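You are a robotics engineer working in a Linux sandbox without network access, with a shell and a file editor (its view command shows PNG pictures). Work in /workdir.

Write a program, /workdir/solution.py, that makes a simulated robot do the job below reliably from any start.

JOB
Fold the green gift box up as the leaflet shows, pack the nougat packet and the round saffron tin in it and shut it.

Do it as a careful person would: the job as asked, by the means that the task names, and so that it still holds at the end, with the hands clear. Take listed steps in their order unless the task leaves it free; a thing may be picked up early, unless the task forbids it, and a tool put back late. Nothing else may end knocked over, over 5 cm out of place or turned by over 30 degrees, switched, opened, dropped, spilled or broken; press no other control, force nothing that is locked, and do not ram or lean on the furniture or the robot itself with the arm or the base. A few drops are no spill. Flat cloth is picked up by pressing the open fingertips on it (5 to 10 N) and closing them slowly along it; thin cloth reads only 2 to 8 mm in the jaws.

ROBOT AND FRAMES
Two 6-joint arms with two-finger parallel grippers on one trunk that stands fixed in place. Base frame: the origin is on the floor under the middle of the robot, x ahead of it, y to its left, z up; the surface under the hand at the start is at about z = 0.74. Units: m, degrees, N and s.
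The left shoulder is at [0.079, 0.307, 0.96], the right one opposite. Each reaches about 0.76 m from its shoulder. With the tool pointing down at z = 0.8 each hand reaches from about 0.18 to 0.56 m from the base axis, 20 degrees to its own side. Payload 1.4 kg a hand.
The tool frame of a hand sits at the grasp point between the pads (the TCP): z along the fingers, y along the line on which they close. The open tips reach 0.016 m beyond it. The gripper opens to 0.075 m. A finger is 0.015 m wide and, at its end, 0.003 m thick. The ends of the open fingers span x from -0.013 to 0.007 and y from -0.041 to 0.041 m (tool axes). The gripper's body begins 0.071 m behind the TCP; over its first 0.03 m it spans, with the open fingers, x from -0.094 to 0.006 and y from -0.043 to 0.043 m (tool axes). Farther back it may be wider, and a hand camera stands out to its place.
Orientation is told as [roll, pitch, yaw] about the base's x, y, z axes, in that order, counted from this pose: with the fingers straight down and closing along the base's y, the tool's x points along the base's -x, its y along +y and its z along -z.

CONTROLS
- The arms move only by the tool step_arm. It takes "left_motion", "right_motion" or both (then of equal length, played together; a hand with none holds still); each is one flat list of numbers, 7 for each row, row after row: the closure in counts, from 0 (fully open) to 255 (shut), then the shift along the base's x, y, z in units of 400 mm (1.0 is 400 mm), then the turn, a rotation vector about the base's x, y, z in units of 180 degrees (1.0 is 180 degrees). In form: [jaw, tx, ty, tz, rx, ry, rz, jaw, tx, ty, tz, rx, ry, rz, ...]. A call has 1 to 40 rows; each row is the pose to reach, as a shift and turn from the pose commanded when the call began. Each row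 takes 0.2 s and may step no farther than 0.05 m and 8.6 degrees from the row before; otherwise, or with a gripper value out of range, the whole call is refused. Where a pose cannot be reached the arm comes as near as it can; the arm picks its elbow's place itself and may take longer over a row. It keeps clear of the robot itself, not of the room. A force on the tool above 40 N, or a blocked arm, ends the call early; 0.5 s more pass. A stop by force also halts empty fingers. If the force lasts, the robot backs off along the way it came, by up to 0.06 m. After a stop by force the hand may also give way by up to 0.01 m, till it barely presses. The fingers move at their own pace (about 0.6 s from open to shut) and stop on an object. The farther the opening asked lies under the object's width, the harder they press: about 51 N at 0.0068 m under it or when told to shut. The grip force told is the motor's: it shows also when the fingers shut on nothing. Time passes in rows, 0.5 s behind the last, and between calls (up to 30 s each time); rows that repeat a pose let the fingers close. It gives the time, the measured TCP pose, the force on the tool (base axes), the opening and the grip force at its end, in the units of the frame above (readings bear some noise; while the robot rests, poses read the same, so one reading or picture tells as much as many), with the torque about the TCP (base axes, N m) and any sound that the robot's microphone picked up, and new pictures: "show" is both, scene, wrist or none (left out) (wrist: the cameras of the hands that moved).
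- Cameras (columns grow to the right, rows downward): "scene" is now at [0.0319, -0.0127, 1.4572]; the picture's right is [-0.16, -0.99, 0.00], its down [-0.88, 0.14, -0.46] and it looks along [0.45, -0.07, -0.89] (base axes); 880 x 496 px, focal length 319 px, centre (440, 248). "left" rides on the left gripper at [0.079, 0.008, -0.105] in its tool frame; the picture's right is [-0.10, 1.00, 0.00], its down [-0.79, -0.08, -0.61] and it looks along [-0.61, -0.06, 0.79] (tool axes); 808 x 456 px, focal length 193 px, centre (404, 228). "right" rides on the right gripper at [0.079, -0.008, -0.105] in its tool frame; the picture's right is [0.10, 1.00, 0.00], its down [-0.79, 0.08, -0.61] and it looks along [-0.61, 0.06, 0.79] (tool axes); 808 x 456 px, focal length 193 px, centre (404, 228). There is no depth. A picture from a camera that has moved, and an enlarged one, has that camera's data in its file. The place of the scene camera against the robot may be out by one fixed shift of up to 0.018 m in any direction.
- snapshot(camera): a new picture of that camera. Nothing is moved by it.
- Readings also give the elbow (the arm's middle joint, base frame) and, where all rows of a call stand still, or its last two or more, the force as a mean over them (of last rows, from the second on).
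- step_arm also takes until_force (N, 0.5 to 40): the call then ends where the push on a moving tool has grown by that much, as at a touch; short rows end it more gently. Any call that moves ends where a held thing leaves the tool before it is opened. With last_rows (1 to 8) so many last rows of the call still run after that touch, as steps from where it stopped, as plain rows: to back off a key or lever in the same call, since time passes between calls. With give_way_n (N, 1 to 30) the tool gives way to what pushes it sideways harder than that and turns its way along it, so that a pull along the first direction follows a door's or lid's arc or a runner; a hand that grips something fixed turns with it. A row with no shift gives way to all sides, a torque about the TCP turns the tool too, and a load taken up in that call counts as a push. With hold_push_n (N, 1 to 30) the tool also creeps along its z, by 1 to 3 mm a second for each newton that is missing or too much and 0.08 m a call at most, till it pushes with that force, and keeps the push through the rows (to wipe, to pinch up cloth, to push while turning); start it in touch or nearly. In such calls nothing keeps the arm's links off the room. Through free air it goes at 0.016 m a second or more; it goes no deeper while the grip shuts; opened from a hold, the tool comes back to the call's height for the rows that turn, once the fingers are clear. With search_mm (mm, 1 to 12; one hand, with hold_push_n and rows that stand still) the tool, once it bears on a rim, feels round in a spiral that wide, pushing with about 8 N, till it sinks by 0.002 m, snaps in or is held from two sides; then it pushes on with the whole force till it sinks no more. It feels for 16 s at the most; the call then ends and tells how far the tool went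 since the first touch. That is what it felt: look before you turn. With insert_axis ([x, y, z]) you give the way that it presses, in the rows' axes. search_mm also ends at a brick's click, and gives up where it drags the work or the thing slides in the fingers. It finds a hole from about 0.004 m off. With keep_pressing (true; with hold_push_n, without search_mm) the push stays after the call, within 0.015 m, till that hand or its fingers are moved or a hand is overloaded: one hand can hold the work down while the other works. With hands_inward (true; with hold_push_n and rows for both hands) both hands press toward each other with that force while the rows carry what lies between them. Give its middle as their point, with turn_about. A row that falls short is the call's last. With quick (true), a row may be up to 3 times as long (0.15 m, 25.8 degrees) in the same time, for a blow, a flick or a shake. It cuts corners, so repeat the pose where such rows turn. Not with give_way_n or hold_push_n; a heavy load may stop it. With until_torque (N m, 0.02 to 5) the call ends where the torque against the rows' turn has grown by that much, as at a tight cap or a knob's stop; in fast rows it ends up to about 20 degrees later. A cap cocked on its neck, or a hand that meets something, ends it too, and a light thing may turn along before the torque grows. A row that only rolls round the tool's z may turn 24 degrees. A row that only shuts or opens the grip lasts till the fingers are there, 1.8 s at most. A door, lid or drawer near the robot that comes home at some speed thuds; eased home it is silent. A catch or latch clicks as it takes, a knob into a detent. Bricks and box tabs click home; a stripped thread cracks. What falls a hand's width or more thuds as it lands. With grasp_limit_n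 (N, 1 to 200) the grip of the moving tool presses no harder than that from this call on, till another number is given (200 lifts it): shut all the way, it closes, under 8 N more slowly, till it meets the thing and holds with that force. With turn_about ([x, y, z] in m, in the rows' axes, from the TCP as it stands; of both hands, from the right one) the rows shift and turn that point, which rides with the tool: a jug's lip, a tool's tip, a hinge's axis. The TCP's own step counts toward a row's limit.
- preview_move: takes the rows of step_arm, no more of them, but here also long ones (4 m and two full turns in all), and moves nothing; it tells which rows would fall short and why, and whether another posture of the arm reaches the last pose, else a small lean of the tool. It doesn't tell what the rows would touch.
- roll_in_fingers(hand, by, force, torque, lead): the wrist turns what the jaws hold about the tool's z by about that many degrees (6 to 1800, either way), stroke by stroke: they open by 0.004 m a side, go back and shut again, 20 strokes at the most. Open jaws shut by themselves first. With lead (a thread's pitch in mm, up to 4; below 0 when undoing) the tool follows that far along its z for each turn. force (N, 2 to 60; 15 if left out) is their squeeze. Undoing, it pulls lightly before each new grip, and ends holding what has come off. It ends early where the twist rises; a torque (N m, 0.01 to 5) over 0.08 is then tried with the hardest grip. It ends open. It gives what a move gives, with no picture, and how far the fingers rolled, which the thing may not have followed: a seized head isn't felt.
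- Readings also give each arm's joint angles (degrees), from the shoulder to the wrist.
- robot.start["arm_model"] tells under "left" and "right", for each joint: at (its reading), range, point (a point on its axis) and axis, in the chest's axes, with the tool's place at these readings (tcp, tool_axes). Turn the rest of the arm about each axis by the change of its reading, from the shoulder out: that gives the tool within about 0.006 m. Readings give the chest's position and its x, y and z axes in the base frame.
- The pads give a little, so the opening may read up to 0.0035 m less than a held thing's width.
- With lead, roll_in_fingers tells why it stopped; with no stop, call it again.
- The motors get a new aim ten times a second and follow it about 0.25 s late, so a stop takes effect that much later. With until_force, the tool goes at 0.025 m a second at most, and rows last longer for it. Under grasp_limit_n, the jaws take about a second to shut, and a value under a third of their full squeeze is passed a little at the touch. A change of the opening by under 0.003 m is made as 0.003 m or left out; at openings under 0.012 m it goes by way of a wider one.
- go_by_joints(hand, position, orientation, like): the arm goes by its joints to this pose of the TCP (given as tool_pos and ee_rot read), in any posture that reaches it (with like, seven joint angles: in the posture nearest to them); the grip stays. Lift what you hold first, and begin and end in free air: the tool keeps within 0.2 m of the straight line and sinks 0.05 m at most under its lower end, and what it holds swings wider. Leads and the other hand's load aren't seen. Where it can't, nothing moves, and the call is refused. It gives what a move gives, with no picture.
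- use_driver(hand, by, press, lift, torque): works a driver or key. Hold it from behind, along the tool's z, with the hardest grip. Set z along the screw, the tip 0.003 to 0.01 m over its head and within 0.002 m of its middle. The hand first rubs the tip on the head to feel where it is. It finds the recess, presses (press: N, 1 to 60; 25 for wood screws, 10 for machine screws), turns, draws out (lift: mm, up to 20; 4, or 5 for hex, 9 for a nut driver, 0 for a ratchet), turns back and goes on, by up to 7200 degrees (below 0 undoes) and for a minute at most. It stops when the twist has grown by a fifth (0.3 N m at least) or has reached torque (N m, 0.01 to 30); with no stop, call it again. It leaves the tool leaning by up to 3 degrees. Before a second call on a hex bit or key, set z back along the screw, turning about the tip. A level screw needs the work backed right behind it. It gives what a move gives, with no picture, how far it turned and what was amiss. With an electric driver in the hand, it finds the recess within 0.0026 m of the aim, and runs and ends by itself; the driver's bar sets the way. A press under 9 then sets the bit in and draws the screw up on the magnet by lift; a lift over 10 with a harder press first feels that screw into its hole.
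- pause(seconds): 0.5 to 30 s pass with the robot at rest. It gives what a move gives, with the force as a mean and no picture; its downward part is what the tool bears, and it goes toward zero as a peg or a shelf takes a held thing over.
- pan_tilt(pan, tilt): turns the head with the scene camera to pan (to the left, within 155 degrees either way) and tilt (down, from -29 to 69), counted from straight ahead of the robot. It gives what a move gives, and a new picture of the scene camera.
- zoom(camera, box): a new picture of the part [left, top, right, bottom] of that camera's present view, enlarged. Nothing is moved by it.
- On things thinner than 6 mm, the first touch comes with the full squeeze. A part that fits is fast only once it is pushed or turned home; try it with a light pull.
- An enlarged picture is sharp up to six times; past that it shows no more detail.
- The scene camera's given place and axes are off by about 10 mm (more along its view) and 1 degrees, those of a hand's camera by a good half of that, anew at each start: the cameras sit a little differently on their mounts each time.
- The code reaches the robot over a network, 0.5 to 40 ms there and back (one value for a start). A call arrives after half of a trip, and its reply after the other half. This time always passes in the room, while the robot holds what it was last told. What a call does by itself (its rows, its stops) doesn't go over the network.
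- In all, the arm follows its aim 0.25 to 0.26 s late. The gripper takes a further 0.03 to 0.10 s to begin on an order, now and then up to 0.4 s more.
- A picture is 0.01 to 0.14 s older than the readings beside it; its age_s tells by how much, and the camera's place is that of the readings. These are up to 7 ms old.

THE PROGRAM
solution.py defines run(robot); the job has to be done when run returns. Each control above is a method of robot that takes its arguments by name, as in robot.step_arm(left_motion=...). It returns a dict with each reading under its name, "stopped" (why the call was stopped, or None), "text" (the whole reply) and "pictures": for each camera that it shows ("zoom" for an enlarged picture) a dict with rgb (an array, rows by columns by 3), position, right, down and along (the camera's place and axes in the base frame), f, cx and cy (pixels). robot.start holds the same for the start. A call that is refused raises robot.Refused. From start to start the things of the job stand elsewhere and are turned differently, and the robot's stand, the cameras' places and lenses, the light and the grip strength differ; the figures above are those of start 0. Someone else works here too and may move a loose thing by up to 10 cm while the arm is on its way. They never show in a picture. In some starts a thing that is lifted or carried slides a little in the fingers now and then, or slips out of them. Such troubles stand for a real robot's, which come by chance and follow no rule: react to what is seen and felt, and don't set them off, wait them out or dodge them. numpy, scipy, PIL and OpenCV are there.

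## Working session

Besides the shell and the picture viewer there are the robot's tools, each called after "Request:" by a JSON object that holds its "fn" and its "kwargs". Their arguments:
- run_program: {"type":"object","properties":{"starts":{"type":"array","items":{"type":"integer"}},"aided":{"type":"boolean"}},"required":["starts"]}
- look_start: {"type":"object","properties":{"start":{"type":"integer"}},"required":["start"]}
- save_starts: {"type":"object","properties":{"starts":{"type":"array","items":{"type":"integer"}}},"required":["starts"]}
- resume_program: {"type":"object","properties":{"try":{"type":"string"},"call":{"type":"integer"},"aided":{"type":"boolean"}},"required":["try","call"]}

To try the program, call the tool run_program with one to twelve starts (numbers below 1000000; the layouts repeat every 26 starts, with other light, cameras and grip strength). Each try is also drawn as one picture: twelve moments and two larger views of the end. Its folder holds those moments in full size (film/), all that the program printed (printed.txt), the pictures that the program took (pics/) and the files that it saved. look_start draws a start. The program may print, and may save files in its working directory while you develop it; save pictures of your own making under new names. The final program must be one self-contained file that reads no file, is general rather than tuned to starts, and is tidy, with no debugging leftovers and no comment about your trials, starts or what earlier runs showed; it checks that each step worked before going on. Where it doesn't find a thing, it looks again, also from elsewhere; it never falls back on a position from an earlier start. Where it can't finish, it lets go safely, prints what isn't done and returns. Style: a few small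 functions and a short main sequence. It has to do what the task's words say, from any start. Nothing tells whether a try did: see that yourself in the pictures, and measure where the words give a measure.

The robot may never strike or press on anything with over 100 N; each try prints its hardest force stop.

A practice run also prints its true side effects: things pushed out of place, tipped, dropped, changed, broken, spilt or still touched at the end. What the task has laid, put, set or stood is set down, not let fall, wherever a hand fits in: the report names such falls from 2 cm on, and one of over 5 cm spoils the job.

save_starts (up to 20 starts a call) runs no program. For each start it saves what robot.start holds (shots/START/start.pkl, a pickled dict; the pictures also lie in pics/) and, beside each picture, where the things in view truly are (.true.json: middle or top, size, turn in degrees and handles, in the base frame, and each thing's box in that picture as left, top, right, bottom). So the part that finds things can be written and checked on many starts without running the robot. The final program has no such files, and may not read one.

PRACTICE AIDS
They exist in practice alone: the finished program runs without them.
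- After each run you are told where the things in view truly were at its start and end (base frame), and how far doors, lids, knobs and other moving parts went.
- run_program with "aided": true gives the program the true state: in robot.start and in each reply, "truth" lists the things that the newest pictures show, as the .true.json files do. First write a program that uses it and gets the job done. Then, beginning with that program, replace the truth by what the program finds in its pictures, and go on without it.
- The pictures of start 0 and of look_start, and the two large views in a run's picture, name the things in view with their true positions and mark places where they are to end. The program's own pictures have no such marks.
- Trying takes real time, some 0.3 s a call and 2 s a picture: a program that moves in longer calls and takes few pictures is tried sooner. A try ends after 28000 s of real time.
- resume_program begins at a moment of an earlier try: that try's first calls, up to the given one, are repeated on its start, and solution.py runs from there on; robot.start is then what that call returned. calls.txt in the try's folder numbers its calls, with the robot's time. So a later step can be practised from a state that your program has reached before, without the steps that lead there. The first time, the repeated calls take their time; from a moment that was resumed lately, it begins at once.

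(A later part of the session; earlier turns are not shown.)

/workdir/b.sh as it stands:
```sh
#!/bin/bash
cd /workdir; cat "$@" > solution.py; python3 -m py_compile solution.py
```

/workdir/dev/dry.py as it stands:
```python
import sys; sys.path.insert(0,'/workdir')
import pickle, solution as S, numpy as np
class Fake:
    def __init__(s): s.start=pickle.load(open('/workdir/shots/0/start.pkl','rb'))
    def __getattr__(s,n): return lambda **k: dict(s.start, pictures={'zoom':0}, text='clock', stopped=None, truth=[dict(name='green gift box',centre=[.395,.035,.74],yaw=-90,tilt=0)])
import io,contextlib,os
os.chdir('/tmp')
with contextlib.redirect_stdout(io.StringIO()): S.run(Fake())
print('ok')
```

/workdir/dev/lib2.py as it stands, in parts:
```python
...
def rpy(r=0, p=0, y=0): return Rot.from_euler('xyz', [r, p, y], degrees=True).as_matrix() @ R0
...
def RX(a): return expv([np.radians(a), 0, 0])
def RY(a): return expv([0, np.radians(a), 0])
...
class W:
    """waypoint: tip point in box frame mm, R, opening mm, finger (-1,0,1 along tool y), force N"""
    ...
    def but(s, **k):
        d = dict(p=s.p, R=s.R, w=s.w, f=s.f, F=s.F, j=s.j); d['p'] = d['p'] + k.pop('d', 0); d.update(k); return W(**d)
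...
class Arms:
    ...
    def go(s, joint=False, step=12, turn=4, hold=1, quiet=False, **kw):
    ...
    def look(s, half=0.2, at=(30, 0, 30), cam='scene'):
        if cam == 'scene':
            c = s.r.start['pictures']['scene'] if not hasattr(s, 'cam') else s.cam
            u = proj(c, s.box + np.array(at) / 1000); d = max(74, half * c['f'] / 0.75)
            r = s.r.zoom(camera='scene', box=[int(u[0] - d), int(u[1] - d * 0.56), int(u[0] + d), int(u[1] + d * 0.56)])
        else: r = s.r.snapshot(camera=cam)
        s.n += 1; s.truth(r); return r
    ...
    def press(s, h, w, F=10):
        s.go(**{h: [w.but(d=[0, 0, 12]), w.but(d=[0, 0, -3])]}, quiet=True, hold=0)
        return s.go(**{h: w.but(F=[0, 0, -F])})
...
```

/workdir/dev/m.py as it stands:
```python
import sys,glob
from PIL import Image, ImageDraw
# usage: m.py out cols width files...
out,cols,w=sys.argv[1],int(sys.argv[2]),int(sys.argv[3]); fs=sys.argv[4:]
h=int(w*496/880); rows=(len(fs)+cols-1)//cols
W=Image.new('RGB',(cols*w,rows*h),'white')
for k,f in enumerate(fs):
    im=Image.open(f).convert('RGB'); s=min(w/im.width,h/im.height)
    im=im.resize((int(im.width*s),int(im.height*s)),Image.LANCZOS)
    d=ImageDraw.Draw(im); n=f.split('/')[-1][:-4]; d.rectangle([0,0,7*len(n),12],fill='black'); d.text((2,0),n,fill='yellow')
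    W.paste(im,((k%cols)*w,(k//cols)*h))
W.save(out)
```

View /workdir/pics/a.png

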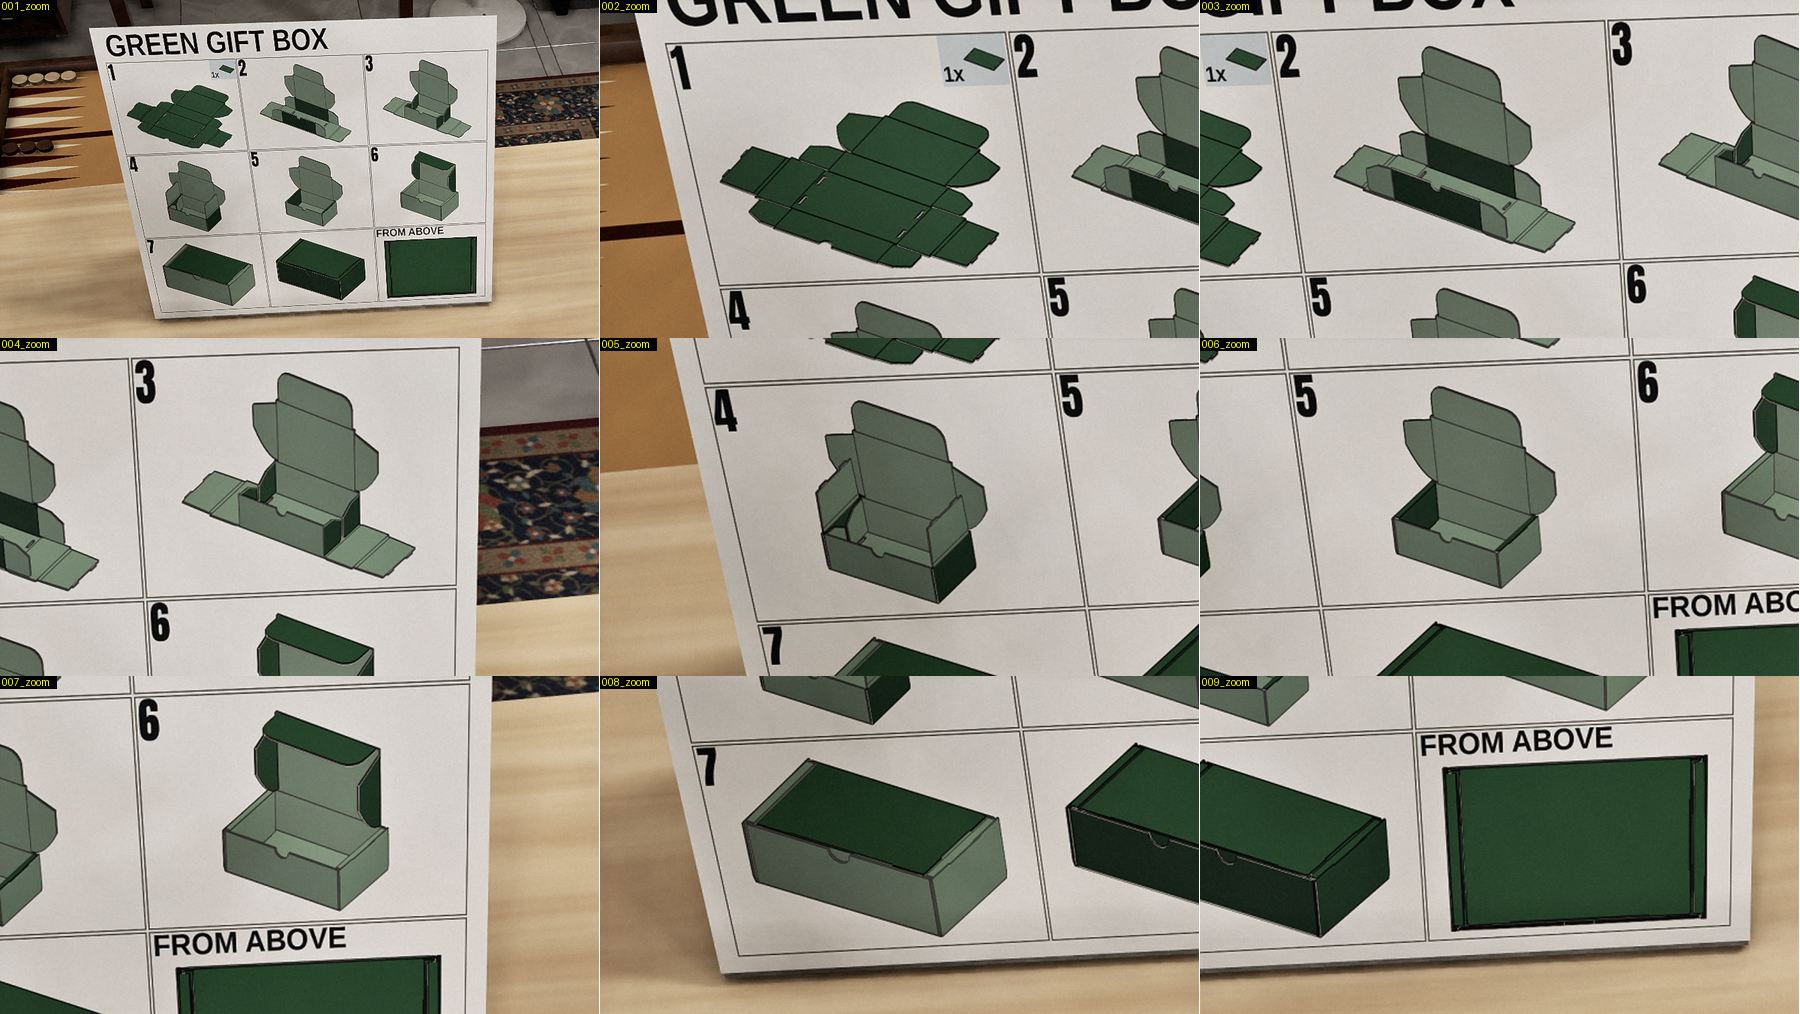

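```bash
cd /workdir && for r in 012 013 014; do echo == $r; sed -n '/^def run/,$p' runs/${r}_start0/solution.py; cat runs/${r}_start0/printed.txt | tail -42; done
```

```text
== 012
def run(robot):
    A = Arms(robot)
    h = W([0, 70, 40], RX(-25) @ rpy(0, 0, -90))
    def R(t): return RX(t) @ rpy()
    s = W([0, -232, 25], R(3))
    A.go(left=h, right=s)
    A.press('left', h.but(p=[0, 70, 3]), 16)
    A.press('right', s.but(p=[0, -230, 0]), 1.5)
    A.go(right=[s.but(p=[0, -220, 0], F=[0, 1, -1.5]), s.but(p=[0, -220, 0], F=[0, 4, -1.5])], step=4)
    A.go(right=[s.but(p=[0, -220, 0], F=[0, 4, 0]), s.but(p=[0, -219, 15], F=[0, 4, 0])], step=2); A.look(cam='right')
    A.go(right=[s.but(p=[0, -215, 30], F=[0, 3.5, 0]), s.but(p=[0, -208, 45], F=[0, 3, 0])], step=2); A.look(cam='right')
    A.go(right=[s.but(p=[0, -195, 62], F=[0, 2, 0])], step=2); A.look(cam='right')
    A.go(right=[s.but(p=[0, -240, 62])], step=10); A.look(cam='right')
    def arc(a, r=45, t=45):
        c, n = np.cos(np.radians(a)), np.sin(np.radians(a))
        return W([0, -93 - r * c - 3 * n, r * n + 1.5 - 3 * c], R(t))
    A.go(right=[W([0, -240, 30], R(55)), W([0, -235, 2], R(55)), W([0, -195, 3], R(55)), W([0, -160, 25], R(55))]); A.look(cam='right')
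    for a in (60, 90, 120):
        A.go(right=[arc(b, 45, 55) for b in range(30, a, 15)] + [arc(a, 45, 55)], step=8); A.look(cam='right')
        A.go(right=[arc(b, 45, 55) for b in range(a, 20, -15)] + [arc(10, 70, 55)], step=8); A.look(cam='right')
    robot.pause(seconds=20); A.look(cam='right')
1 l [ 0. 70. 40.] err [-0.8 -0.5 -1.9] w 0.0 | 1 r [   0. -232.   25.] err [-2.6  2.2 -2.1] w 0.0 | 
3 l [ 0. 70.  3.] err [-5.7  2.2 -0.7] w 0.0 | 
5 r [   0. -230.    0.] err [-2.7  0.9 -1.5] w 0.0 | 
6 r [   0. -220.    0.] err [-2.5  1.5 -0.9] w 0.0 | 
7 r [   0. -219.   15.] err [ 3.5 19.   1.2] w 0.0 | 
   T8 RWT=1 box [0. 0. 1.] 0.0 tilt 0
9 r [   0. -208.   45.] err [ 0.8 15.5 -0.1] w 0.0 | 
   T10 RWT=1 box [0. 0. 1.] 0.0 tilt 0
11 r [   0. -195.   62.] err [-1.2 11.3  0.1] w 0.0 | 
   T12 RWT=1 box [0. 0. 1.] 0.0 tilt 0
13 r [   0. -240.   62.] err [-1.7  4.8 -1.7] w 0.0 | 
   T14 RWT=1 box [0. 0. 1.] 0.0 tilt 0
15 r [   0. -160.   25.] err [-3.9  0.2 -1.6] w 0.0 | 
   T16 RWT=1 box [0. 0. 1.] 0.0 tilt 0
17 r [   0. -118.   39.] err [-1.4 -0.3 -1.9] w 0.0 | 
   T18 RWT=1 box [0. 0. 1.] 0.0 tilt 0
19 r [   0. -162.   11.] err [ 2.7 -1.1 -0.3] w 0.0 | 
   T20 RWT=1 box [0. 0. 1.] 0.0 tilt 0
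21 r [  0. -96.  46.] err [-1.6 -0.9 -1.2] w 0.0 | 
   T22 RWT=1 box [0. 0. 1.] 0.0 tilt 0
23 r [   0. -162.   11.] err [ 1.9 -0.2  0.9] w 0.0 | 
   T24 RWT=1 box [0. 0. 1.] 0.0 tilt 0
25 r [  0. -73.  42.] err [0.6 1.6 1.8] w 0.0 | 
   T26 RWT=1 box [0. 0. 1.] 0.0 tilt 0
27 r [   0. -162.   11.] err [ 0.  -0.4 -0.2] w 0.0 | 
   T28 RWT=1 box [0. 0. 1.] 0.0 tilt 0
   T29 RWT=1 box [0. 0. 1.] 0.0 tilt 0
== 013
def run(robot):
    A = Arms(robot)
    h = W([0, 70, 40], RX(-25) @ rpy(0, 0, -90))
    def R(t): return RX(t) @ rpy()
    A.go(left=h, right=W([0, -232, 25], R(3)), quiet=True)
    A.press('left', h.but(p=[0, 70, 3]), 16)
    for t, w, F in [(10, 60, 3), (10, 60, 1.5), (25, 40, 3), (5, 0, 3), (15, 0, 3), (40, 40, 3)]:
        print('TRIAL', t, w, F)
        s = W([0, -230, 25], R(t), w, -1)
        A.go(right=s, quiet=True)
        A.go(right=[s.but(p=[0, -230, 8]), s.but(p=[0, -230, -3]), s.but(p=[0, -230, 0], F=[0, 0, -3]), s.but(p=[0, -219, 0], F=[0, 1.5, -3]), s.but(p=[0, -219, 0], F=[0, F + 1, -3])], step=4)
        A.go(right=[s.but(p=[0, -219, 0], F=[0, F, -1.5]), s.but(p=[0, -219, 0], F=[0, F, 0]), s.but(p=[0, -219, 5], F=[0, F, 0])], step=1); A.tipzoom('right', 110)
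        A.go(right=s.but(p=[0, -218, 18], F=[0, F, 0]), step=2); A.tipzoom('right', 110)
        A.go(right=[s.but(p=[0, -240, 25]), s.but(p=[0, -240, 45]), s.but(p=[0, -210, 45]), s.but(p=[0, -210, 0]), s.but(p=[0, -210, 0], F=[0, 0, -3]), s.but(p=[0, -210, 30])], quiet=True)
3 l [ 0. 70.  3.] err [-5.3  1.9 -0.2] w 0.0 | 
TRIAL 10 60 3
5 r [   0. -219.    0.] err [-3.   2.  -1.7] w 0.0605 | 
6 r [   0. -219.    5.] err [-3.   2.  -1.7] w 0.0605 | 
   T7 ROW=2 box [0. 0. 1.] 0.0 tilt 0
8 r [   0. -218.   18.] err [-2.7  2.  -1.6] w 0.0605 | 
   T9 RIW=2 ROW=5 RWT=3 box [0. 0. 1.] 0.0 tilt 0
TRIAL 10 60 1.5
12 r [   0. -219.    0.] err [-1.6  1.6 -1.7] w 0.0605 | 
13 r [   0. -219.    5.] err [-1.3  1.1 -2.7] w 0.0605 | 
   T14 ROW=1 box [0. 0. 1.] 0.0 tilt 0
15 r [   0. -218.   18.] err [ 2.3  3.6 -0.4] w 0.0602 | 
   T16 RIW=1 RWT=1 box [0. 0. 1.] 0.0 tilt 0
TRIAL 25 40 3
19 r [   0. -219.    0.] err [ 3.1  1.1 -0.7] w 0.0406 | 
20 r [   0. -219.    5.] err [1.7 7.9 1.2] w 0.0403 | 
   T21 box [0. 0. 1.] 0.0 tilt 0
22 r [   0. -218.   18.] err [-0.4  7.8  0.8] w 0.0403 | 
   T23 box [0. 0. 1.] 0.0 tilt 0
TRIAL 5 0 3
26 r [   0. -219.    0.] err [-2.5 -0.8 -2.1] w 0.0 | 
27 r [   0. -219.    5.] err [-2.  -0.6 -2.7] w 0.0 | 
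   T28 ROW=1 box [0. 0. 1.] 0.0 tilt 0
29 r [   0. -218.   18.] err [-2.1 -0.3 -2.2] w 0.0 | 
   T30 RIW=2 ROW=5 RWT=3 box [0. 0. 1.] 0.0 tilt 0
TRIAL 15 0 3
33 r [   0. -219.    0.] err [ 2.3 10.6  0.8] w 0.0 | 
34 r [   0. -219.    5.] err [ 1.9 12.5  1.8] w 0.0 | 
   T35 box [0. 0. 1.] 0.0 tilt 0
36 r [   0. -218.   18.] err [ 0.8 11.2  2.8] w 0.0 | 
   T37 box [0. 0. 1.] 0.0 tilt 0
TRIAL 40 40 3
40 r [   0. -219.    0.] err [-0.8  0.6 -1.2] w 0.0406 | 
41 r [   0. -219.    5.] err [-5.   6.1  0.8] w 0.0403 | 
   T42 box [0. 0. 1.] 0.0 tilt 0
43 r [   0. -218.   18.] err [-4.   6.5  2.4] w 0.0403 | 
   T44 box [0. 0. 1.] 0.0 tilt 0
== 014
def run(robot):
    A = Arms(robot)
    h = W([0, 70, 40], RX(-25) @ rpy(0, 0, -90))
    def R(t): return RX(t) @ rpy()
    A.go(left=h, right=W([0, -232, 25], R(3)), quiet=True)
    A.press('left', h.but(p=[0, 70, 3]), 16)
    s = W([0, -230, 25], R(7), 60, -1); F = 4
    A.go(right=s, quiet=True)
    A.go(right=[s.but(p=[0, -228, 8]), s.but(p=[0, -228, -3]), s.but(p=[0, -228, 0], F=[0, 0, -4]), s.but(p=[0, -219, 0], F=[0, 2.5, -4]), s.but(p=[0, -219, 0], F=[0, F + 1, -4])], step=4)
    A.go(right=[s.but(p=[0, -219, 0], F=[0, F, -2]), s.but(p=[0, -219, 0], F=[0, F, 0]), s.but(p=[0, -219, 5], F=[0, F, 0])], step=1)
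    A.go(right=s.but(p=[0, -216, 25], F=[0, F, 0]), step=2); A.look(cam='right')
    A.go(right=s.but(p=[0, -207, 45], F=[0, 3.5, -0.5], R=R(12)), step=2); A.look(cam='right')
    A.go(right=s.but(p=[0, -190, 65], F=[0, 2.5, -0.5], R=R(20)), step=2); A.look(cam='right')
    A.go(right=[s.but(p=[0, -225, 65], R=R(20)), s.but(p=[0, -245, 65], R=R(20))], step=10); A.look(cam='right')
    def arc(a, r=45, t=45):
        c, n = np.cos(np.radians(a)), np.sin(np.radians(a))
        return W([0, -93 - r * c - 3 * n, r * n + 1.5 - 3 * c], R(t))
    A.go(right=[W([0, -235, 40], R(25)), W([0, -228, 3], R(25)), W([0, -205, 3], R(35)), W([0, -160, 20], R(50))]); A.look(cam='right')
    for a in (60, 90, 120):
        A.go(right=[arc(b, 45, 55) for b in range(30, a, 15)] + [arc(a, 45, 55)], step=8); A.look(cam='right')
        A.go(right=[arc(b, 45, 55) for b in range(a, 20, -15)] + [arc(8, 80, 50)], step=8); A.look(cam='right')
    robot.pause(seconds=20); A.look(cam='right')
3 l [ 0. 70.  3.] err [-6.   2.3 -0.5] w 0.0 | 
5 r [   0. -219.    0.] err [-0.5  2.7 -1.8] w 0.0602 | 
6 r [   0. -219.    5.] err [-0.4  2.2 -3. ] w 0.0602 | 
7 r [   0. -216.   25.] err [-0.   1.6 -1.5] w 0.0602 | 
   T8 RIW=5 ROW=7 RWT=5 box [0. 0. 1.] 0.0 tilt 0
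9 r [   0. -207.   45.] err [-1.  10.   0.4] w 0.0599 | 
   T10 box [0. 0. 1.] 0.0 tilt 0
11 r [   0. -190.   65.] err [-3.2  7.8 -1. ] w 0.0599 | 
   T12 box [0. 0. 1.] 0.0 tilt 0
13 r [   0. -245.   65.] err [-4.2  1.6 -2.1] w 0.0599 | 
   T14 box [0. 0. 1.] 0.0 tilt 0
15 r [   0. -160.   20.] err [ 0.  -1.  -0.1] w 0.0 | 
   T16 box [0. 0. 1.] 0.0 tilt 0
17 r [   0. -118.   39.] err [-2.3 -1.1 -1.3] w 0.0 | 
   T18 box [0. 0. 1.] 0.0 tilt 0
19 r [   0. -173.   10.] err [1.7 0.4 1.1] w 0.0 | 
   T20 box [0. 0. 1.] 0.0 tilt 0
21 r [  0. -96.  46.] err [-1.7 -1.3 -1.5] w 0.0 | 
   T22 box [0. 0. 1.] 0.0 tilt 0
23 r [   0. -173.   10.] err [-0.5  1.3  0.5] w 0.0 | 
   T24 box [0. 0. 1.] 0.0 tilt 0
25 r [  0. -73.  42.] err [ 1.5 -0.1  1.6] w 0.0 | 
   T26 box [0. 0. 1.] 0.0 tilt 0
27 r [   0. -173.   10.] err [-0.5  0.7  0.5] w 0.0 | 
   T28 box [0. 0. 1.] 0.0 tilt 0
   T29 box [0. 0. 1.] 0.0 tilt 0
```

```bash
cd /workdir && cat > dev/e6.py <<'E'
def chain(a, b, c, l=59.5):
    """edge point (distance out, height) of side flap for crease angles"""
    t = np.radians(np.cumsum([a, b, c])); L = np.array([59, 7, l])
    return 93 + L @ np.cos(t), L @ np.sin(t), t[-1]
def run(robot):
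    A = Arms(robot)
    h = W([0, 70, 40], RX(-25) @ rpy(0, 0, -90))
    def R(t): return RX(t) @ rpy()
    A.go(left=h, right=W([0, -232, 25], R(3)), quiet=True)
    A.press('left', h.but(p=[0, 70, 3]), 16)
    s = W([0, -230, 25], R(3), 40, -1); F = 3.5
    A.go(right=s, quiet=True)
    A.go(right=[s.but(p=[0, -228, 8]), s.but(p=[0, -228, -3]), s.but(p=[0, -228, 0], F=[0, 0, -4]), s.but(p=[0, -219, 0], F=[0, 2.5, -4]), s.but(p=[0, -219, 0], F=[0, F + 1, -4])], step=4)
    A.go(right=[s.but(p=[0, -219, 0], F=[0, F, -2]), s.but(p=[0, -219, 0], F=[0, F, 0]), s.but(p=[0, -219, 3], F=[0, F, 0])], step=1)
    def at(a, F=F):
        y, z, t = chain(a, 0.8 * a, 0.8 * a)
        return s.but(p=[0, -y - 0.5, z], R=R(3 - 0.8 * np.degrees(t)), F=[0, F * np.cos(t * 0.7), -F * np.sin(t * 0.7)])
    for a in (4, 8, 12, 16, 20):
        A.go(right=[at(b) for b in np.arange(a - 3, a + 0.1)], step=2, turn=2); A.look(cam='right')
    A.go(right=[at(b, 2) for b in np.arange(19, 8, -1)], step=3, turn=2); A.look(cam='right')
    A.go(right=A.at['right'].but(d=[0, -20, 15], F=[0, 0, 0]), step=3); A.look(cam='right')
E
./b.sh dev/lib2.py dev/e6.py && python3 dev/dry.py
```

```text
ok
```

Request:
{"fn": "run_program", "kwargs": {"starts": [0], "aided": true}}

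```text
start 0: the program ran to its end; ended at 33 s after 20 calls; force stops 0; side effects: gift box is still touched; picture: runs/016_start0/film.png
truly, at the start (base frame, m): green gift box middle [0.345, 0.05, 0.741], turned -90.0 degrees; nougat packet middle [0.385, -0.315, 0.756], turned -75.0 degrees; green gift box inside top [0.349, 0.05, 0.743], turned -90.0 degrees; round saffron tin middle [0.296, -0.338, 0.756], turned -75.0 degrees; sweets board middle [0.339, -0.327, 0.744], turned -75.0 degrees; green gift box left inner wall middle [0.345, 0.238, 0.741], turned to 0.0 degrees (shut 90.0, open 0.0); green gift box left wall top middle [0.345, 0.206, 0.741], turned to 0.0 degrees (shut 90.0, open 0.0); green gift box right inner wall middle [0.345, -0.138, 0.741], turned to 0.0 degrees (shut 90.0, open 0.0); green gift box left outer wall middle [0.345, 0.173, 0.741], turned to -0.0 degrees (shut 90.0, open 0.0); green gift box right wall top middle [0.345, -0.106, 0.741], turned to 0.0 degrees (shut 90.0, open 0.0); green gift box left front ear middle [0.26, 0.165, 0.741], turned to -0.0 degrees (shut 90.0, open 0.0); green gift box right outer wall middle [0.345, -0.073, 0.741], turned to -0.0 degrees (shut 90.0, open 0.0); green gift box left back ear middle [0.43, 0.165, 0.741], turned to 0.0 degrees (shut 90.0, open 0.0); green gift box right back ear middle [0.43, -0.065, 0.741], turned to 0.0 degrees (shut 90.0, open 0.0); green gift box right front ear middle [0.26, -0.065, 0.741], turned to -0.0 degrees (shut 90.0, open 0.0); green gift box right lid wing middle [0.516, -0.054, 0.741], turned to 0.0 degrees (shut 90.0, open 0.0)
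truly, at the end (base frame, m): green gift box middle [0.345, 0.05, 0.741], turned -90.0 degrees; nougat packet middle [0.385, -0.315, 0.756], turned -75.0 degrees; green gift box inside top [0.349, 0.05, 0.743], turned -90.0 degrees; round saffron tin middle [0.296, -0.338, 0.756], turned -75.0 degrees; green gift box left outer wall middle [0.345, 0.173, 0.742], turned to 0.0 degrees (shut 90.0, open 0.0); green gift box right inner wall middle [0.345, -0.138, 0.743], turned to -0.1 degrees (shut 90.0, open 0.0); green gift box right wall top middle [0.345, -0.106, 0.743], turned to -0.4 degrees (shut 90.0, open 0.0); green gift box left wall top middle [0.345, 0.206, 0.742], turned to -0.0 degrees (shut 90.0, open 0.0); green gift box left front ear middle [0.26, 0.165, 0.742], turned to 0.1 degrees (shut 90.0, open 0.0); green gift box left back ear middle [0.43, 0.165, 0.742], turned to 0.1 degrees (shut 90.0, open 0.0); green gift box right outer wall middle [0.345, -0.073, 0.742], turned to 1.3 degrees (shut 90.0, open 0.0); green gift box left inner wall middle [0.345, 0.238, 0.742], turned to -0.0 degrees (shut 90.0, open 0.0); green gift box front wall middle [0.259, 0.05, 0.741], turned to 0.0 degrees (shut 90.0, open 0.0); green gift box back wall middle [0.431, 0.05, 0.741], turned to -0.0 degrees (shut 90.0, open 0.0); green gift box right back ear middle [0.43, -0.065, 0.742], turned to 0.0 degrees (shut 90.0, open 0.0); green gift box right front ear middle [0.26, -0.065, 0.742], turned to -0.0 degrees (shut 90.0, open 0.0)
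truly, parts that move: green gift box left inner wall turns from 90 (shut) to 0 (open) degrees: 0 at the start, 0 to 0 on the way, -0 at the end; green gift box left wall top turns from 90 (shut) to 0 (open) degrees: 0 at the start, 0 to 0 on the way, -0 at the end; green gift box right inner wall turns from 90 (shut) to 0 (open) degrees: 0 at the start, -0.1 to 12.7 on the way, -0.1 at the end; green gift box left outer wall turns from 90 (shut) to 0 (open) degrees: -0 at the start, -0 to 0.1 on the way, 0 at the end; green gift box right wall top turns from 90 (shut) to 0 (open) degrees: 0 at the start, -0.4 to 13.7 on the way, -0.4 at the end; green gift box left front ear turns from 90 (shut) to 0 (open) degrees: -0 at the start, -0 to 0.1 on the way, 0.1 at the end; green gift box right outer wall turns from 90 (shut) to 0 (open) degrees: -0 at the start, -0 to 15 on the way, 1.3 at the end; green gift box left back ear turns from 90 (shut) to 0 (open) degrees: 0 at the start, 0 to 0.1 on the way, 0.1 at the end
3 l [ 0. 70.  3.] err [-5.1  2.8 -0.7] w 0.0 | 
5 r [   0. -219.    0.] err [ 1.   2.2 -2. ] w 0.0403 | 
6 r [   0. -219.    3.] err [ 1.   2.3 -2.3] w 0.0403 | 
7 r [   0. -218.   16.] err [1.3 2.2 0.4] w 0.0403 | 
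   T8 RIW=3 ROW=5 RWT=4 box [0. 0. 1.] 0.0 tilt 0
9 r [   0. -214.   31.] err [ 1.3  1.8 -1.3] w 0.0403 | 
   T10 RIW=6 ROW=8 RWT=7 box [0. 0. 1.] 0.0 tilt 0
11 r [   0. -209.   46.] err [ 0.7  1.9 -1. ] w 0.0403 | 
   T12 RIW=10 ROW=12 RWT=10 box [0. 0. 1.] 0.0 tilt 0
13 r [   0. -201.   59.] err [-0.5 -0.3 -2.7] w 0.0403 | 
   T14 RIW=13 ROW=15 RWT=14 box [0. 0. 1.] 0.0 tilt 0
15 r [   0. -191.   71.] err [  2.9  18.3 -11.8] w 0.04 | 
   T16 ROW=1 box [0. 0. 1.] 0.0 tilt 0
17 r [   0. -213.   35.] err [ 0.9 11.  -5.8] w 0.04 | 
   T18 ROW=1 box [0. 0. 1.] 0.0 tilt 0
19 r [   0. -233.   50.] err [-2.2 -2.8 -3. ] w 0.04 | 
   T20 ROW=1 box [0. 0. 1.] 0.0 tilt 0
```

```bash
cd /workdir && cat > dev/e6.py <<'E'
def run(robot):
    A = Arms(robot)
    h = W([95, -15, 40], RX(-40) @ rpy(0, 0, -90))
    def R(t): return RY(t) @ rpy(0, 0, 90)
    y = -22
    s = W([-126, y, 25], R(0), 0, 0); F = 4
    A.go(left=h, right=s, quiet=True)
    A.press('left', h.but(p=[95, -15, 3]), 16)
    A.go(right=[s.but(p=[-126, y, 8]), s.but(p=[-126, y, -3]), s.but(p=[-126, y, 0], F=[0, 0, -4]), s.but(p=[-118, y, 0], F=[2.5, 0, -4]), s.but(p=[-118, y, 0], F=[F + 1, 0, -4])], step=4)
    A.go(right=[s.but(p=[-118, y, 0], F=[F, 0, -2]), s.but(p=[-118, y, 0], F=[F, 0, 0])], step=1)
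    def at(a, F=F, r=61.5):
        t = np.radians(a); n = 0.3 + min(a, 30) / 30
        d = np.array([-np.cos(t), 0, np.sin(t)]); m = np.array([np.sin(t), 0, np.cos(t)])
        return s.but(p=np.array([-56.5, y, 1.5]) + r * d - 1.5 * m, R=R(min(a * 0.7, 25)), F=-F * d + n * m)
    for a in (10, 20, 30, 40, 50, 60, 70, 80, 90):
        A.go(right=[at(b) for b in np.arange(a - 8, a + 0.1, 2)], step=3, turn=2); A.look(cam='right')
    A.go(right=[at(b, 3) for b in np.arange(88, 55, -2)], step=3, turn=2); A.look(cam='right')
    A.go(right=A.at['right'].but(d=[-15, 0, 25], F=[0, 0, 0]), step=3); A.look(cam='right')
E
./b.sh dev/lib2.py dev/e6.py && python3 dev/dry.py
```

```text
ok
```

Request:
{"fn": "run_program", "kwargs": {"starts": [0], "aided": true}}

```text
start 0: the program ran to its end; ended at 29 s after 27 calls; force stops 0; side effects: gift box back is still touched; picture: runs/017_start0/film.png
truly, at the start (base frame, m): green gift box middle [0.345, 0.05, 0.741], turned -90.0 degrees; nougat packet middle [0.385, -0.315, 0.756], turned -75.0 degrees; green gift box inside top [0.349, 0.05, 0.743], turned -90.0 degrees; round saffron tin middle [0.296, -0.338, 0.756], turned -75.0 degrees; sweets board middle [0.339, -0.327, 0.744], turned -75.0 degrees; green gift box left inner wall middle [0.345, 0.238, 0.741], turned to 0.0 degrees (shut 90.0, open 0.0); green gift box left wall top middle [0.345, 0.206, 0.741], turned to 0.0 degrees (shut 90.0, open 0.0); green gift box right inner wall middle [0.345, -0.138, 0.741], turned to 0.0 degrees (shut 90.0, open 0.0); green gift box left outer wall middle [0.345, 0.173, 0.741], turned to -0.0 degrees (shut 90.0, open 0.0); green gift box right wall top middle [0.345, -0.106, 0.741],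 turned to 0.0 degrees (shut 90.0, open 0.0); green gift box left front ear middle [0.26, 0.165, 0.741], turned to -0.0 degrees (shut 90.0, open 0.0); green gift box right outer wall middle [0.345, -0.073, 0.741], turned to -0.0 degrees (shut 90.0, open 0.0); green gift box left back ear middle [0.43, 0.165, 0.741], turned to 0.0 degrees (shut 90.0, open 0.0); green gift box right back ear middle [0.43, -0.065, 0.741], turned to 0.0 degrees (shut 90.0, open 0.0); green gift box right front ear middle [0.26, -0.065, 0.741], turned to -0.0 degrees (shut 90.0, open 0.0); green gift box right lid wing middle [0.516, -0.054, 0.741], turned to 0.0 degrees (shut 90.0, open 0.0)
truly, at the end (base frame, m): green gift box middle [0.346, 0.049, 0.742], turned -90.0 degrees; nougat packet middle [0.385, -0.315, 0.756], turned -75.0 degrees; green gift box inside top [0.35, 0.049, 0.743], turned -90.0 degrees; round saffron tin middle [0.296, -0.338, 0.756], turned -75.0 degrees; green gift box back wall middle [0.432, 0.049, 0.741], turned to -0.0 degrees (shut 90.0, open 0.0); green gift box lid middle [0.516, 0.048, 0.741], turned to 0.0 degrees (shut 90.0, open 0.0); green gift box front wall middle [0.26, 0.049, 0.742], turned to -0.0 degrees (shut 90.0, open 0.0); green gift box right back ear middle [0.43, -0.066, 0.742], turned to 0.0 degrees (shut 90.0, open 0.0); green gift box right front ear middle [0.261, -0.066, 0.742], turned to 0.0 degrees (shut 90.0, open 0.0); green gift box left back ear middle [0.431, 0.163, 0.742], turned to 0.0 degrees (shut 90.0, open 0.0); green gift box right lid wing middle [0.517, -0.055, 0.742], turned to 0.0 degrees (shut 90.0, open 0.0); green gift box left lid wing middle [0.517, 0.152, 0.742], turned to 0.0 degrees (shut 90.0,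 open 0.0); green gift box right outer wall middle [0.346, -0.074, 0.742], turned to 0.0 degrees (shut 90.0, open 0.0); green gift box tuck flap middle [0.597, 0.048, 0.742], turned to -0.0 degrees (shut 90.0, open 0.0); green gift box left outer wall middle [0.346, 0.172, 0.742], turned to 0.0 degrees (shut 90.0, open 0.0); green gift box left front ear middle [0.261, 0.164, 0.742], turned to 0.0 degrees (shut 90.0, open 0.0)
truly, parts that move: green gift box left inner wall turns from 90 (shut) to 0 (open) degrees: 0 at the start, 0 to 0 on the way, 0 at the end; green gift box left wall top turns from 90 (shut) to 0 (open) degrees: 0 at the start, 0 to 0 on the way, 0 at the end; green gift box right inner wall turns from 90 (shut) to 0 (open) degrees: 0 at the start, 0 to 0 on the way, 0 at the end; green gift box left outer wall turns from 90 (shut) to 0 (open) degrees: -0 at the start, -0 to -0 on the way, 0 at the end; green gift box right wall top turns from 90 (shut) to 0 (open) degrees: 0 at the start, 0 to 0 on the way, -0 at the end; green gift box left front ear turns from 90 (shut) to 0 (open) degrees: -0 at the start, -0 to -0 on the way, 0 at the end; green gift box right outer wall turns from 90 (shut) to 0 (open) degrees: -0 at the start, -0 to -0 on the way, 0 at the end; green gift box left back ear turns from 90 (shut) to 0 (open) degrees: 0 at the start, 0 to 0 on the way, 0 at the end
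d as far as the arm can: row 20 (row 20: the arm would meet the robot's body; short by 0.017 m and 3.0 degrees)"]
3 l [ 95. -15.   3.] err [-2.6  1.  -0.5] w 0.0 | 
4 r [-118.  -22.    0.] err [20.6 -8.3  3.8] w 0.0 | 
5 r [-118.  -22.    0.] err [28.9 -5.7  5.5] w 0.0 | 
6 r [-117.  -22.   11.] err [37. -2.  9.] w 0.0 | 
   T7 box [ 1. -1.  2.] 0.0 tilt 0
!! None ['right hand out of reach, approached as far as the arm can: row 3 (row 3: the arm would meet the other arm; short by 0.006 m and 3.0 degrees)']
8 r [-115.  -22.   21.] err [33.9 -2.7 -1.4] w 0.0 | 
   T9 box [ 1. -1.  2.] 0.0 tilt 0
!! None ['right hand out of reach, approached as far as the arm can: row 2 (row 2: the arm would meet the other arm; short by 0.004 m and 3.0 degrees)']
10 r [-111.  -22.   31.] err [ 29.6  -2.7 -11.2] w 0.0 | 
   T11 box [ 1. -1.  2.] 0.0 tilt 0
!! None ['right hand out of reach, approached as far as the arm can: row 2 (row 2: the arm would meet the other arm; short by 0.004 m and 3.0 degrees)']
12 r [-105.  -22.   40.] err [ 23.6  -2.7 -20.2] w 0.0 | 
   T13 box [ 1. -1.  2.] 0.0 tilt 0
!! None ['right hand out of reach, approached as far as the arm can: row 2 (row 2: the arm would meet the other arm; short by 0.003 m and 0.0 degrees)']
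14 r [-97. -22.  48.] err [ 16.7  -2.7 -27.6] w 0.0 | 
   T15 box [ 1. -1.  2.] 0.0 tilt 0
!! None ['right hand out of reach, approached as far as the arm can: row 2 (row 2: the arm would meet the other arm; short by 0.004 m and 0.0 degrees)']
16 r [-89. -22.  54.] err [  8.1  -2.7 -33.9] w 0.0 | 
   T17 box [ 1. -1.  2.] 0.0 tilt 0
!! None ['right hand out of reach, approached as far as the arm can: row 2 (row 2: the arm would meet the other arm; short by 0.005 m and 0.0 degrees)']
18 r [-79. -22.  59.] err [ -1.5  -2.7 -38.7] w 0.0 | 
   T19 box [ 1. -1.  2.] 0.0 tilt 0
!! None ['right hand out of reach, approached as far as the arm can: row 3 (row 3: the arm would meet the other arm; short by 0.004 m and 0.0 degrees)']
20 r [-69. -22.  62.] err [-11.8  -2.7 -41.7] w 0.0 | 
   T21 box [ 1. -1.  2.] 0.0 tilt 0
!! None ['right hand out of reach, approached as far as the arm can: row 2 (row 2: the arm would meet the other arm; short by 0.004 m and 0.0 degrees)']
22 r [-58. -22.  63.] err [-22.4  -2.7 -42.9] w 0.0 | 
   T23 box [ 1. -1.  2.] 0.0 tilt 0
24 r [-92. -22.  52.] err [-22.8   1.1 -41.6] w 0.0 | 
   T25 box [ 1. -1.  2.] 0.0 tilt 0
26 r [-107.  -22.   77.] err [-41.1  -4.4 -31.1] w 0.0 | 
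   T27 box [ 1. -1.  2.] 0.0 tilt 0
```

View /workdir/runs/017_start0/film.png

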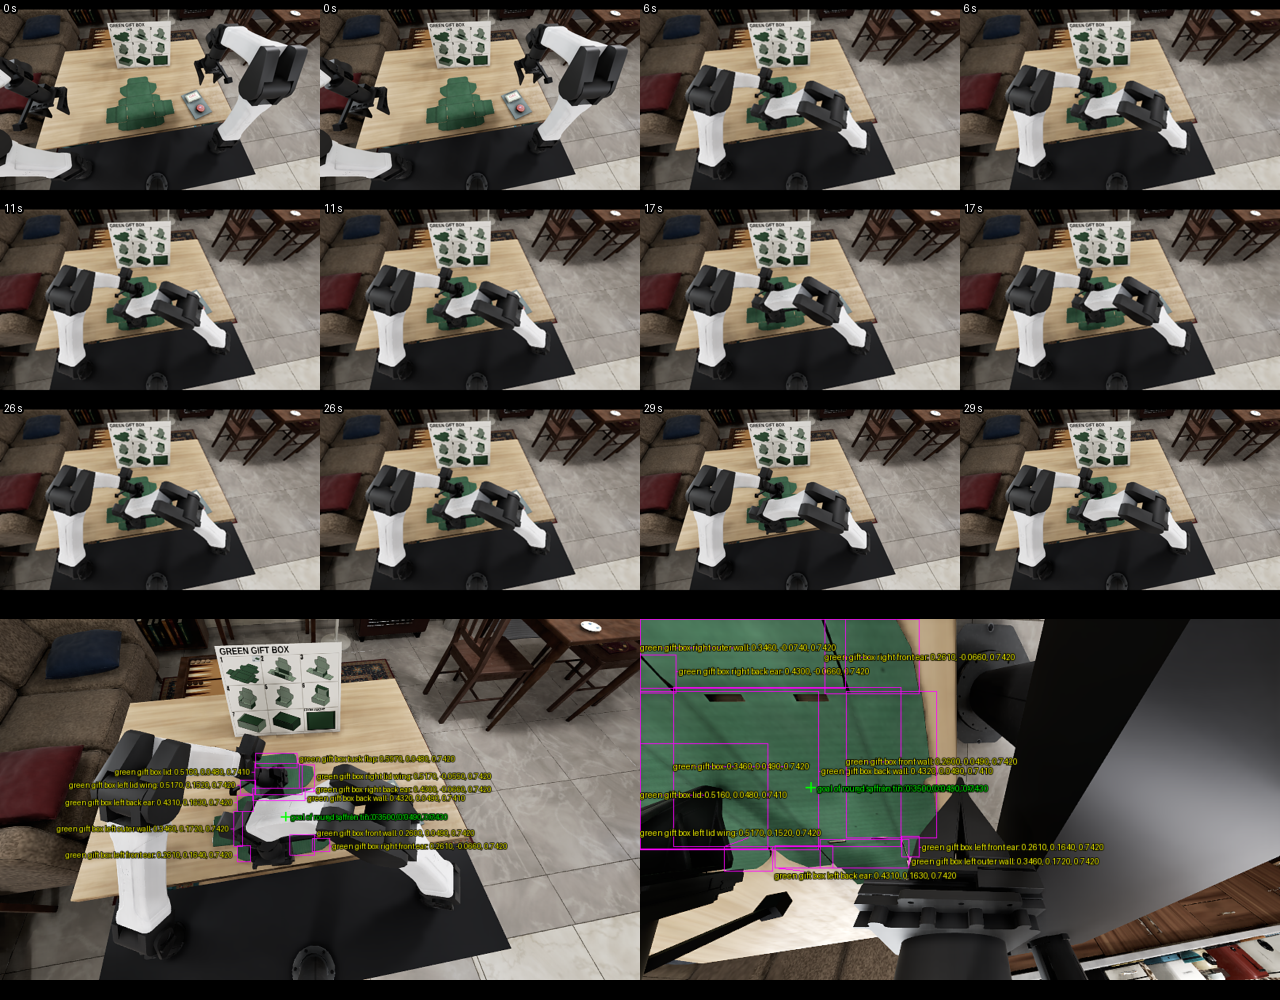

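```bash
cd /workdir && cat > dev/e6.py <<'E'
def run(robot):
    A = Arms(robot)
    h = W([80, 140, 40], RX(-35) @ rpy(0, 0, -90))
    h = W([75, 80, 40], RX(-45) @ rpy(0, 0, -90))
    def R(t): return RX(-t) @ rpy(0, 0, 0)
    x = 80
    s = W([x, -154, 25], R(0), 0, 0); F = 3.5
    A.go(left=h, right=s, quiet=True)
    A.press('left', h.but(p=[75, 80, 3]), 16)
    A.go(right=[s.but(p=[x, -154, 8]), s.but(p=[x, -154, -3]), s.but(p=[x, -154, 0], F=[0, 0, -4]), s.but(p=[x, -146, 0], F=[0, 2.5, -4]), s.but(p=[x, -146, 0], F=[0, F + 1, -4])], step=4)
    A.go(right=[s.but(p=[x, -146, 0], F=[0, F, -2]), s.but(p=[x, -146, 0], F=[0, F, 0])], step=1)
    def at(a, F=F, r=56):
        t = np.radians(a); n = 0.1 + min(a, 30) / 80
        d = np.array([0, -np.cos(t), np.sin(t)]); m = np.array([0, np.sin(t), np.cos(t)])
        return s.but(p=np.array([x, -90, 1.5]) + r * d - 1.5 * m, R=R(min(a * 0.7, 30)), F=-F * d + n * m)
    for a in (10, 20, 30, 40, 50, 60, 70, 80, 90):
        A.go(right=[at(b) for b in np.arange(a - 8, a + 0.1, 2)], step=3, turn=2); A.look(cam='right')
    A.go(right=A.at['right'].but(d=[0, -15, 25], F=[0, 0, 0]), step=3); A.look(cam='right')
    robot.pause(seconds=20); A.look(cam='right')
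E
./b.sh dev/lib2.py dev/e6.py && python3 dev/dry.py
```

```text
Traceback (most recent call last):
  File "/workdir/dev/dry.py", line 8, in <module>
    with contextlib.redirect_stdout(io.StringIO()): S.run(Fake())
                                                    ~~~~~^^^^^^^^
  File "/workdir/solution.py", line 167, in run
    A.go(right=[at(b) for b in np.arange(a - 8, a + 0.1, 2)], step=3, turn=2); A.look(cam='right')
    ~~~~^^^^^^^^^^^^^^^^^^^^^^^^^^^^^^^^^^^^^^^^^^^^^^^^^^^^^^^^^^^^^^^^^^^^^
  File "/workdir/solution.py", line 98, in go
    for q, w in s.plan(h, ws if isinstance(ws, list) else [ws], joint, step, turn):
                ~~~~~~^^^^^^^^^^^^^^^^^^^^^^^^^^^^^^^^^^^^^^^^^^^^^^^^^^^^^^^^^^^^
  File "/workdir/solution.py", line 90, in plan
    q = s.solve(h, m, q); out.append((q, m))
  File "/workdir/solution.py", line 74, in solve
    assert e < 1e-3, (h, w.p, np.degrees(qq), e)
           ^^^^^^^^
AssertionError: ('right', array([  80.    , -135.0521,   34.795 ]), array([ 35.837 ,  75.3864,  32.4599,  88.    , 111.2816,  38.9235]), np.float64(0.0026483725607996116))
```

Request:
{"fn": "run_program", "kwargs": {"starts": [0], "aided": true}}

```text
start 0: the program crashed; ended at 18 s after 11 calls; force stops 0; side effects: gift box back is still touched; picture: runs/018_start0/film.png
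truly, at the start (base frame, m): green gift box middle [0.345, 0.05, 0.741], turned -90.0 degrees; nougat packet middle [0.385, -0.315, 0.756], turned -75.0 degrees; green gift box inside top [0.349, 0.05, 0.743], turned -90.0 degrees; round saffron tin middle [0.296, -0.338, 0.756], turned -75.0 degrees; sweets board middle [0.339, -0.327, 0.744], turned -75.0 degrees; green gift box left inner wall middle [0.345, 0.238, 0.741], turned to 0.0 degrees (shut 90.0, open 0.0); green gift box left wall top middle [0.345, 0.206, 0.741], turned to 0.0 degrees (shut 90.0, open 0.0); green gift box right inner wall middle [0.345, -0.138, 0.741], turned to 0.0 degrees (shut 90.0, open 0.0); green gift box left outer wall middle [0.345, 0.173, 0.741], turned to -0.0 degrees (shut 90.0, open 0.0); green gift box right wall top middle [0.345, -0.106, 0.741], turned to 0.0 degrees (shut 90.0, open 0.0); green gift box left front ear middle [0.26, 0.165, 0.741], turned to -0.0 degrees (shut 90.0, open 0.0); green gift box right outer wall middle [0.345, -0.073, 0.741], turned to -0.0 degrees (shut 90.0, open 0.0); green gift box left back ear middle [0.43, 0.165, 0.741], turned to 0.0 degrees (shut 90.0, open 0.0); green gift box right back ear middle [0.43, -0.065, 0.741], turned to 0.0 degrees (shut 90.0, open 0.0); green gift box right front ear middle [0.26, -0.065, 0.741], turned to -0.0 degrees (shut 90.0, open 0.0); green gift box right lid wing middle [0.516, -0.054, 0.741], turned to 0.0 degrees (shut 90.0, open 0.0)
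truly, at the end (base frame, m): green gift box middle [0.346, 0.048, 0.742], turned -90.0 degrees; nougat packet middle [0.385, -0.315, 0.756], turned -75.0 degrees; green gift box inside top [0.35, 0.048, 0.743], turned -90.0 degrees; round saffron tin middle [0.296, -0.338, 0.756], turned -75.0 degrees; green gift box left back ear middle [0.431, 0.163, 0.742], turned to 0.0 degrees (shut 90.0, open 0.0); green gift box right back ear middle [0.43, -0.067, 0.746], turned to 10.2 degrees (shut 90.0, open 0.0); green gift box left outer wall middle [0.346, 0.171, 0.742], turned to 0.0 degrees (shut 90.0, open 0.0); green gift box right lid wing middle [0.517, -0.056, 0.742], turned to 0.0 degrees (shut 90.0, open 0.0); green gift box back wall middle [0.432, 0.048, 0.741], turned to -0.0 degrees (shut 90.0, open 0.0); green gift box right outer wall middle [0.346, -0.075, 0.742], turned to -0.0 degrees (shut 90.0, open 0.0); green gift box left lid wing middle [0.518, 0.151, 0.742], turned to 0.0 degrees (shut 90.0, open 0.0); green gift box left wall top middle [0.346, 0.204, 0.742], turned to -0.0 degrees (shut 90.0, open 0.0); green gift box right wall top middle [0.346, -0.108, 0.742], turned to -0.0 degrees (shut 90.0, open 0.0); green gift box right inner wall middle [0.346, -0.14, 0.742], turned to -0.0 degrees (shut 90.0, open 0.0); green gift box left inner wall middle [0.347, 0.236, 0.742], turned to -0.0 degrees (shut 90.0, open 0.0); green gift box lid middle [0.517, 0.047, 0.741], turned to 0.0 degrees (shut 90.0, open 0.0)
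truly, parts that move: green gift box left inner wall turns from 90 (shut) to 0 (open) degrees: 0 at the start, 0 to 0 on the way, -0 at the end; green gift box left wall top turns from 90 (shut) to 0 (open) degrees: 0 at the start, 0 to 0 on the way, -0 at the end; green gift box right inner wall turns from 90 (shut) to 0 (open) degrees: 0 at the start, 0 to 0 on the way, -0 at the end; green gift box left outer wall turns from 90 (shut) to 0 (open) degrees: -0 at the start, -0 to -0 on the way, 0 at the end; green gift box right wall top turns from 90 (shut) to 0 (open) degrees: 0 at the start, 0 to 0 on the way, -0 at the end; green gift box left front ear turns from 90 (shut) to 0 (open) degrees: -0 at the start, -0 to -0 on the way, -0 at the end; green gift box right outer wall turns from 90 (shut) to 0 (open) degrees: -0 at the start, -0 to -0 on the way, -0 at the end; green gift box left back ear turns from 90 (shut) to 0 (open) degrees: 0 at the start, 0 to 0 on the way, 0 at the end
3 l [75. 80.  3.] err [-3.   0.9  0.1] w 0.0 | 
4 r [  80. -146.    0.] err [-2.1 -0.1 -2.4] w 0.0 | 
5 r [  80. -146.    0.] err [-1.4 -0.1 -1.4] w 0.0 | 
6 r [  80. -145.   10.] err [-1.7  0.8  1.1] w 0.0 | 
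   T7 RBE=14 box [ 1. -2.  2.] 0.0 tilt 0
8 r [  80. -143.   19.] err [-1.9  0.9  0.8] w 0.0 | 
   T9 RBE=24 box [ 1. -2.  2.] 0.0 tilt 0
10 r [  80. -139.   28.] err [ 1.9 12.1 -0.5] w 0.0 | 
   T11 RBE=10 box [ 1. -2.  2.] 0.0 tilt 0
Traceback (most recent call last):
  File "solution.py", line 167, in run
    A.go(right=[at(b) for b in np.arange(a - 8, a + 0.1, 2)], step=3, turn=2); A.look(cam='right')
    ~~~~^^^^^^^^^^^^^^^^^^^^^^^^^^^^^^^^^^^^^^^^^^^^^^^^^^^^^^^^^^^^^^^^^^^^^
  File "solution.py", line 98, in go
    for q, w in s.plan(h, ws if isinstance(ws, list) else [ws], joint, step, turn):
                ~~~~~~^^^^^^^^^^^^^^^^^^^^^^^^^^^^^^^^^^^^^^^^^^^^^^^^^^^^^^^^^^^^
  File "solution.py", line 90, in plan
    q = s.solve(h, m, q); out.append((q, m))
  File "solution.py", line 74, in solve
    assert e < 1e-3, (h, w.p, np.degrees(qq), e)
           ^^^^^^^^
AssertionError: ('right', array([  80.    , -135.0521,   34.795 ]), array([ 35.837 ,  75.3864,  32.4599,  88.    , 111.2816,  38.9235]), np.float64(0.0026483725607996116))
```

```bash
cd /workdir && cat > /tmp/l.py <<'E'
import json,glob,numpy as np
for i in range(13):
    T={}
    for f in glob.glob(f'shots/{i}/pics/*.true.json'):
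        for t in json.load(open(f))['things']: T[t['name']]=t
    b=T['green gift box']['centre']; s=T.get('sweets board'); 
    a=np.radians(s['yaw']); R=np.array([[np.cos(a),-np.sin(a)],[np.sin(a),np.cos(a)]])
    c=np.array(s['centre'][:2])+np.array([[1,1],[1,-1],[-1,-1],[-1,1]])*[.065,.095]@R.T
    print(i,b[:2],'board',s['centre'][:2],s['yaw'],'ymax %.3f'%c[:,1].max(),'gap %.3f'%(b[1]-.2215-c[:,1].max()),'nougat',T['nougat packet']['centre'][:2],T['nougat packet']['yaw'],'tin',T['round saffron tin']['centre'][:2], [k for k in T if 'green' not in k and k not in('sweets board','nougat packet','round saffron tin')])
E
python3 /tmp/l.py; python3 dev/m.py pics/a.png 4 480 $(for i in 1 2 3 4 5 6 7 8 9 10 11 12; do ls shots/$i/pics/*scene.png; done)
```

```text
0 [0.345, 0.05] board [0.339, -0.327] -75.0 ymax -0.240 gap 0.068 nougat [0.385, -0.315] -75.0 tin [0.296, -0.338] []
1 [0.395, 0.15] board [0.436, -0.246] 154.0 ymax -0.132 gap 0.061 nougat [0.414, -0.289] 154.0 tin [0.456, -0.206] []
2 [0.395, 0.05] board [0.492, -0.366] -141.0 ymax -0.251 gap 0.080 nougat [0.522, -0.403] -141.0 tin [0.464, -0.331] []Traceback (most recent call last):
  File "/tmp/l.py", line 7, in <module>
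    a=np.radians(s['yaw']); R=np.array([[np.cos(a),-np.sin(a)],[np.sin(a),np.cos(a)]])
                 ~^^^^^^^
TypeError: 'NoneType' object is not subscriptable
```

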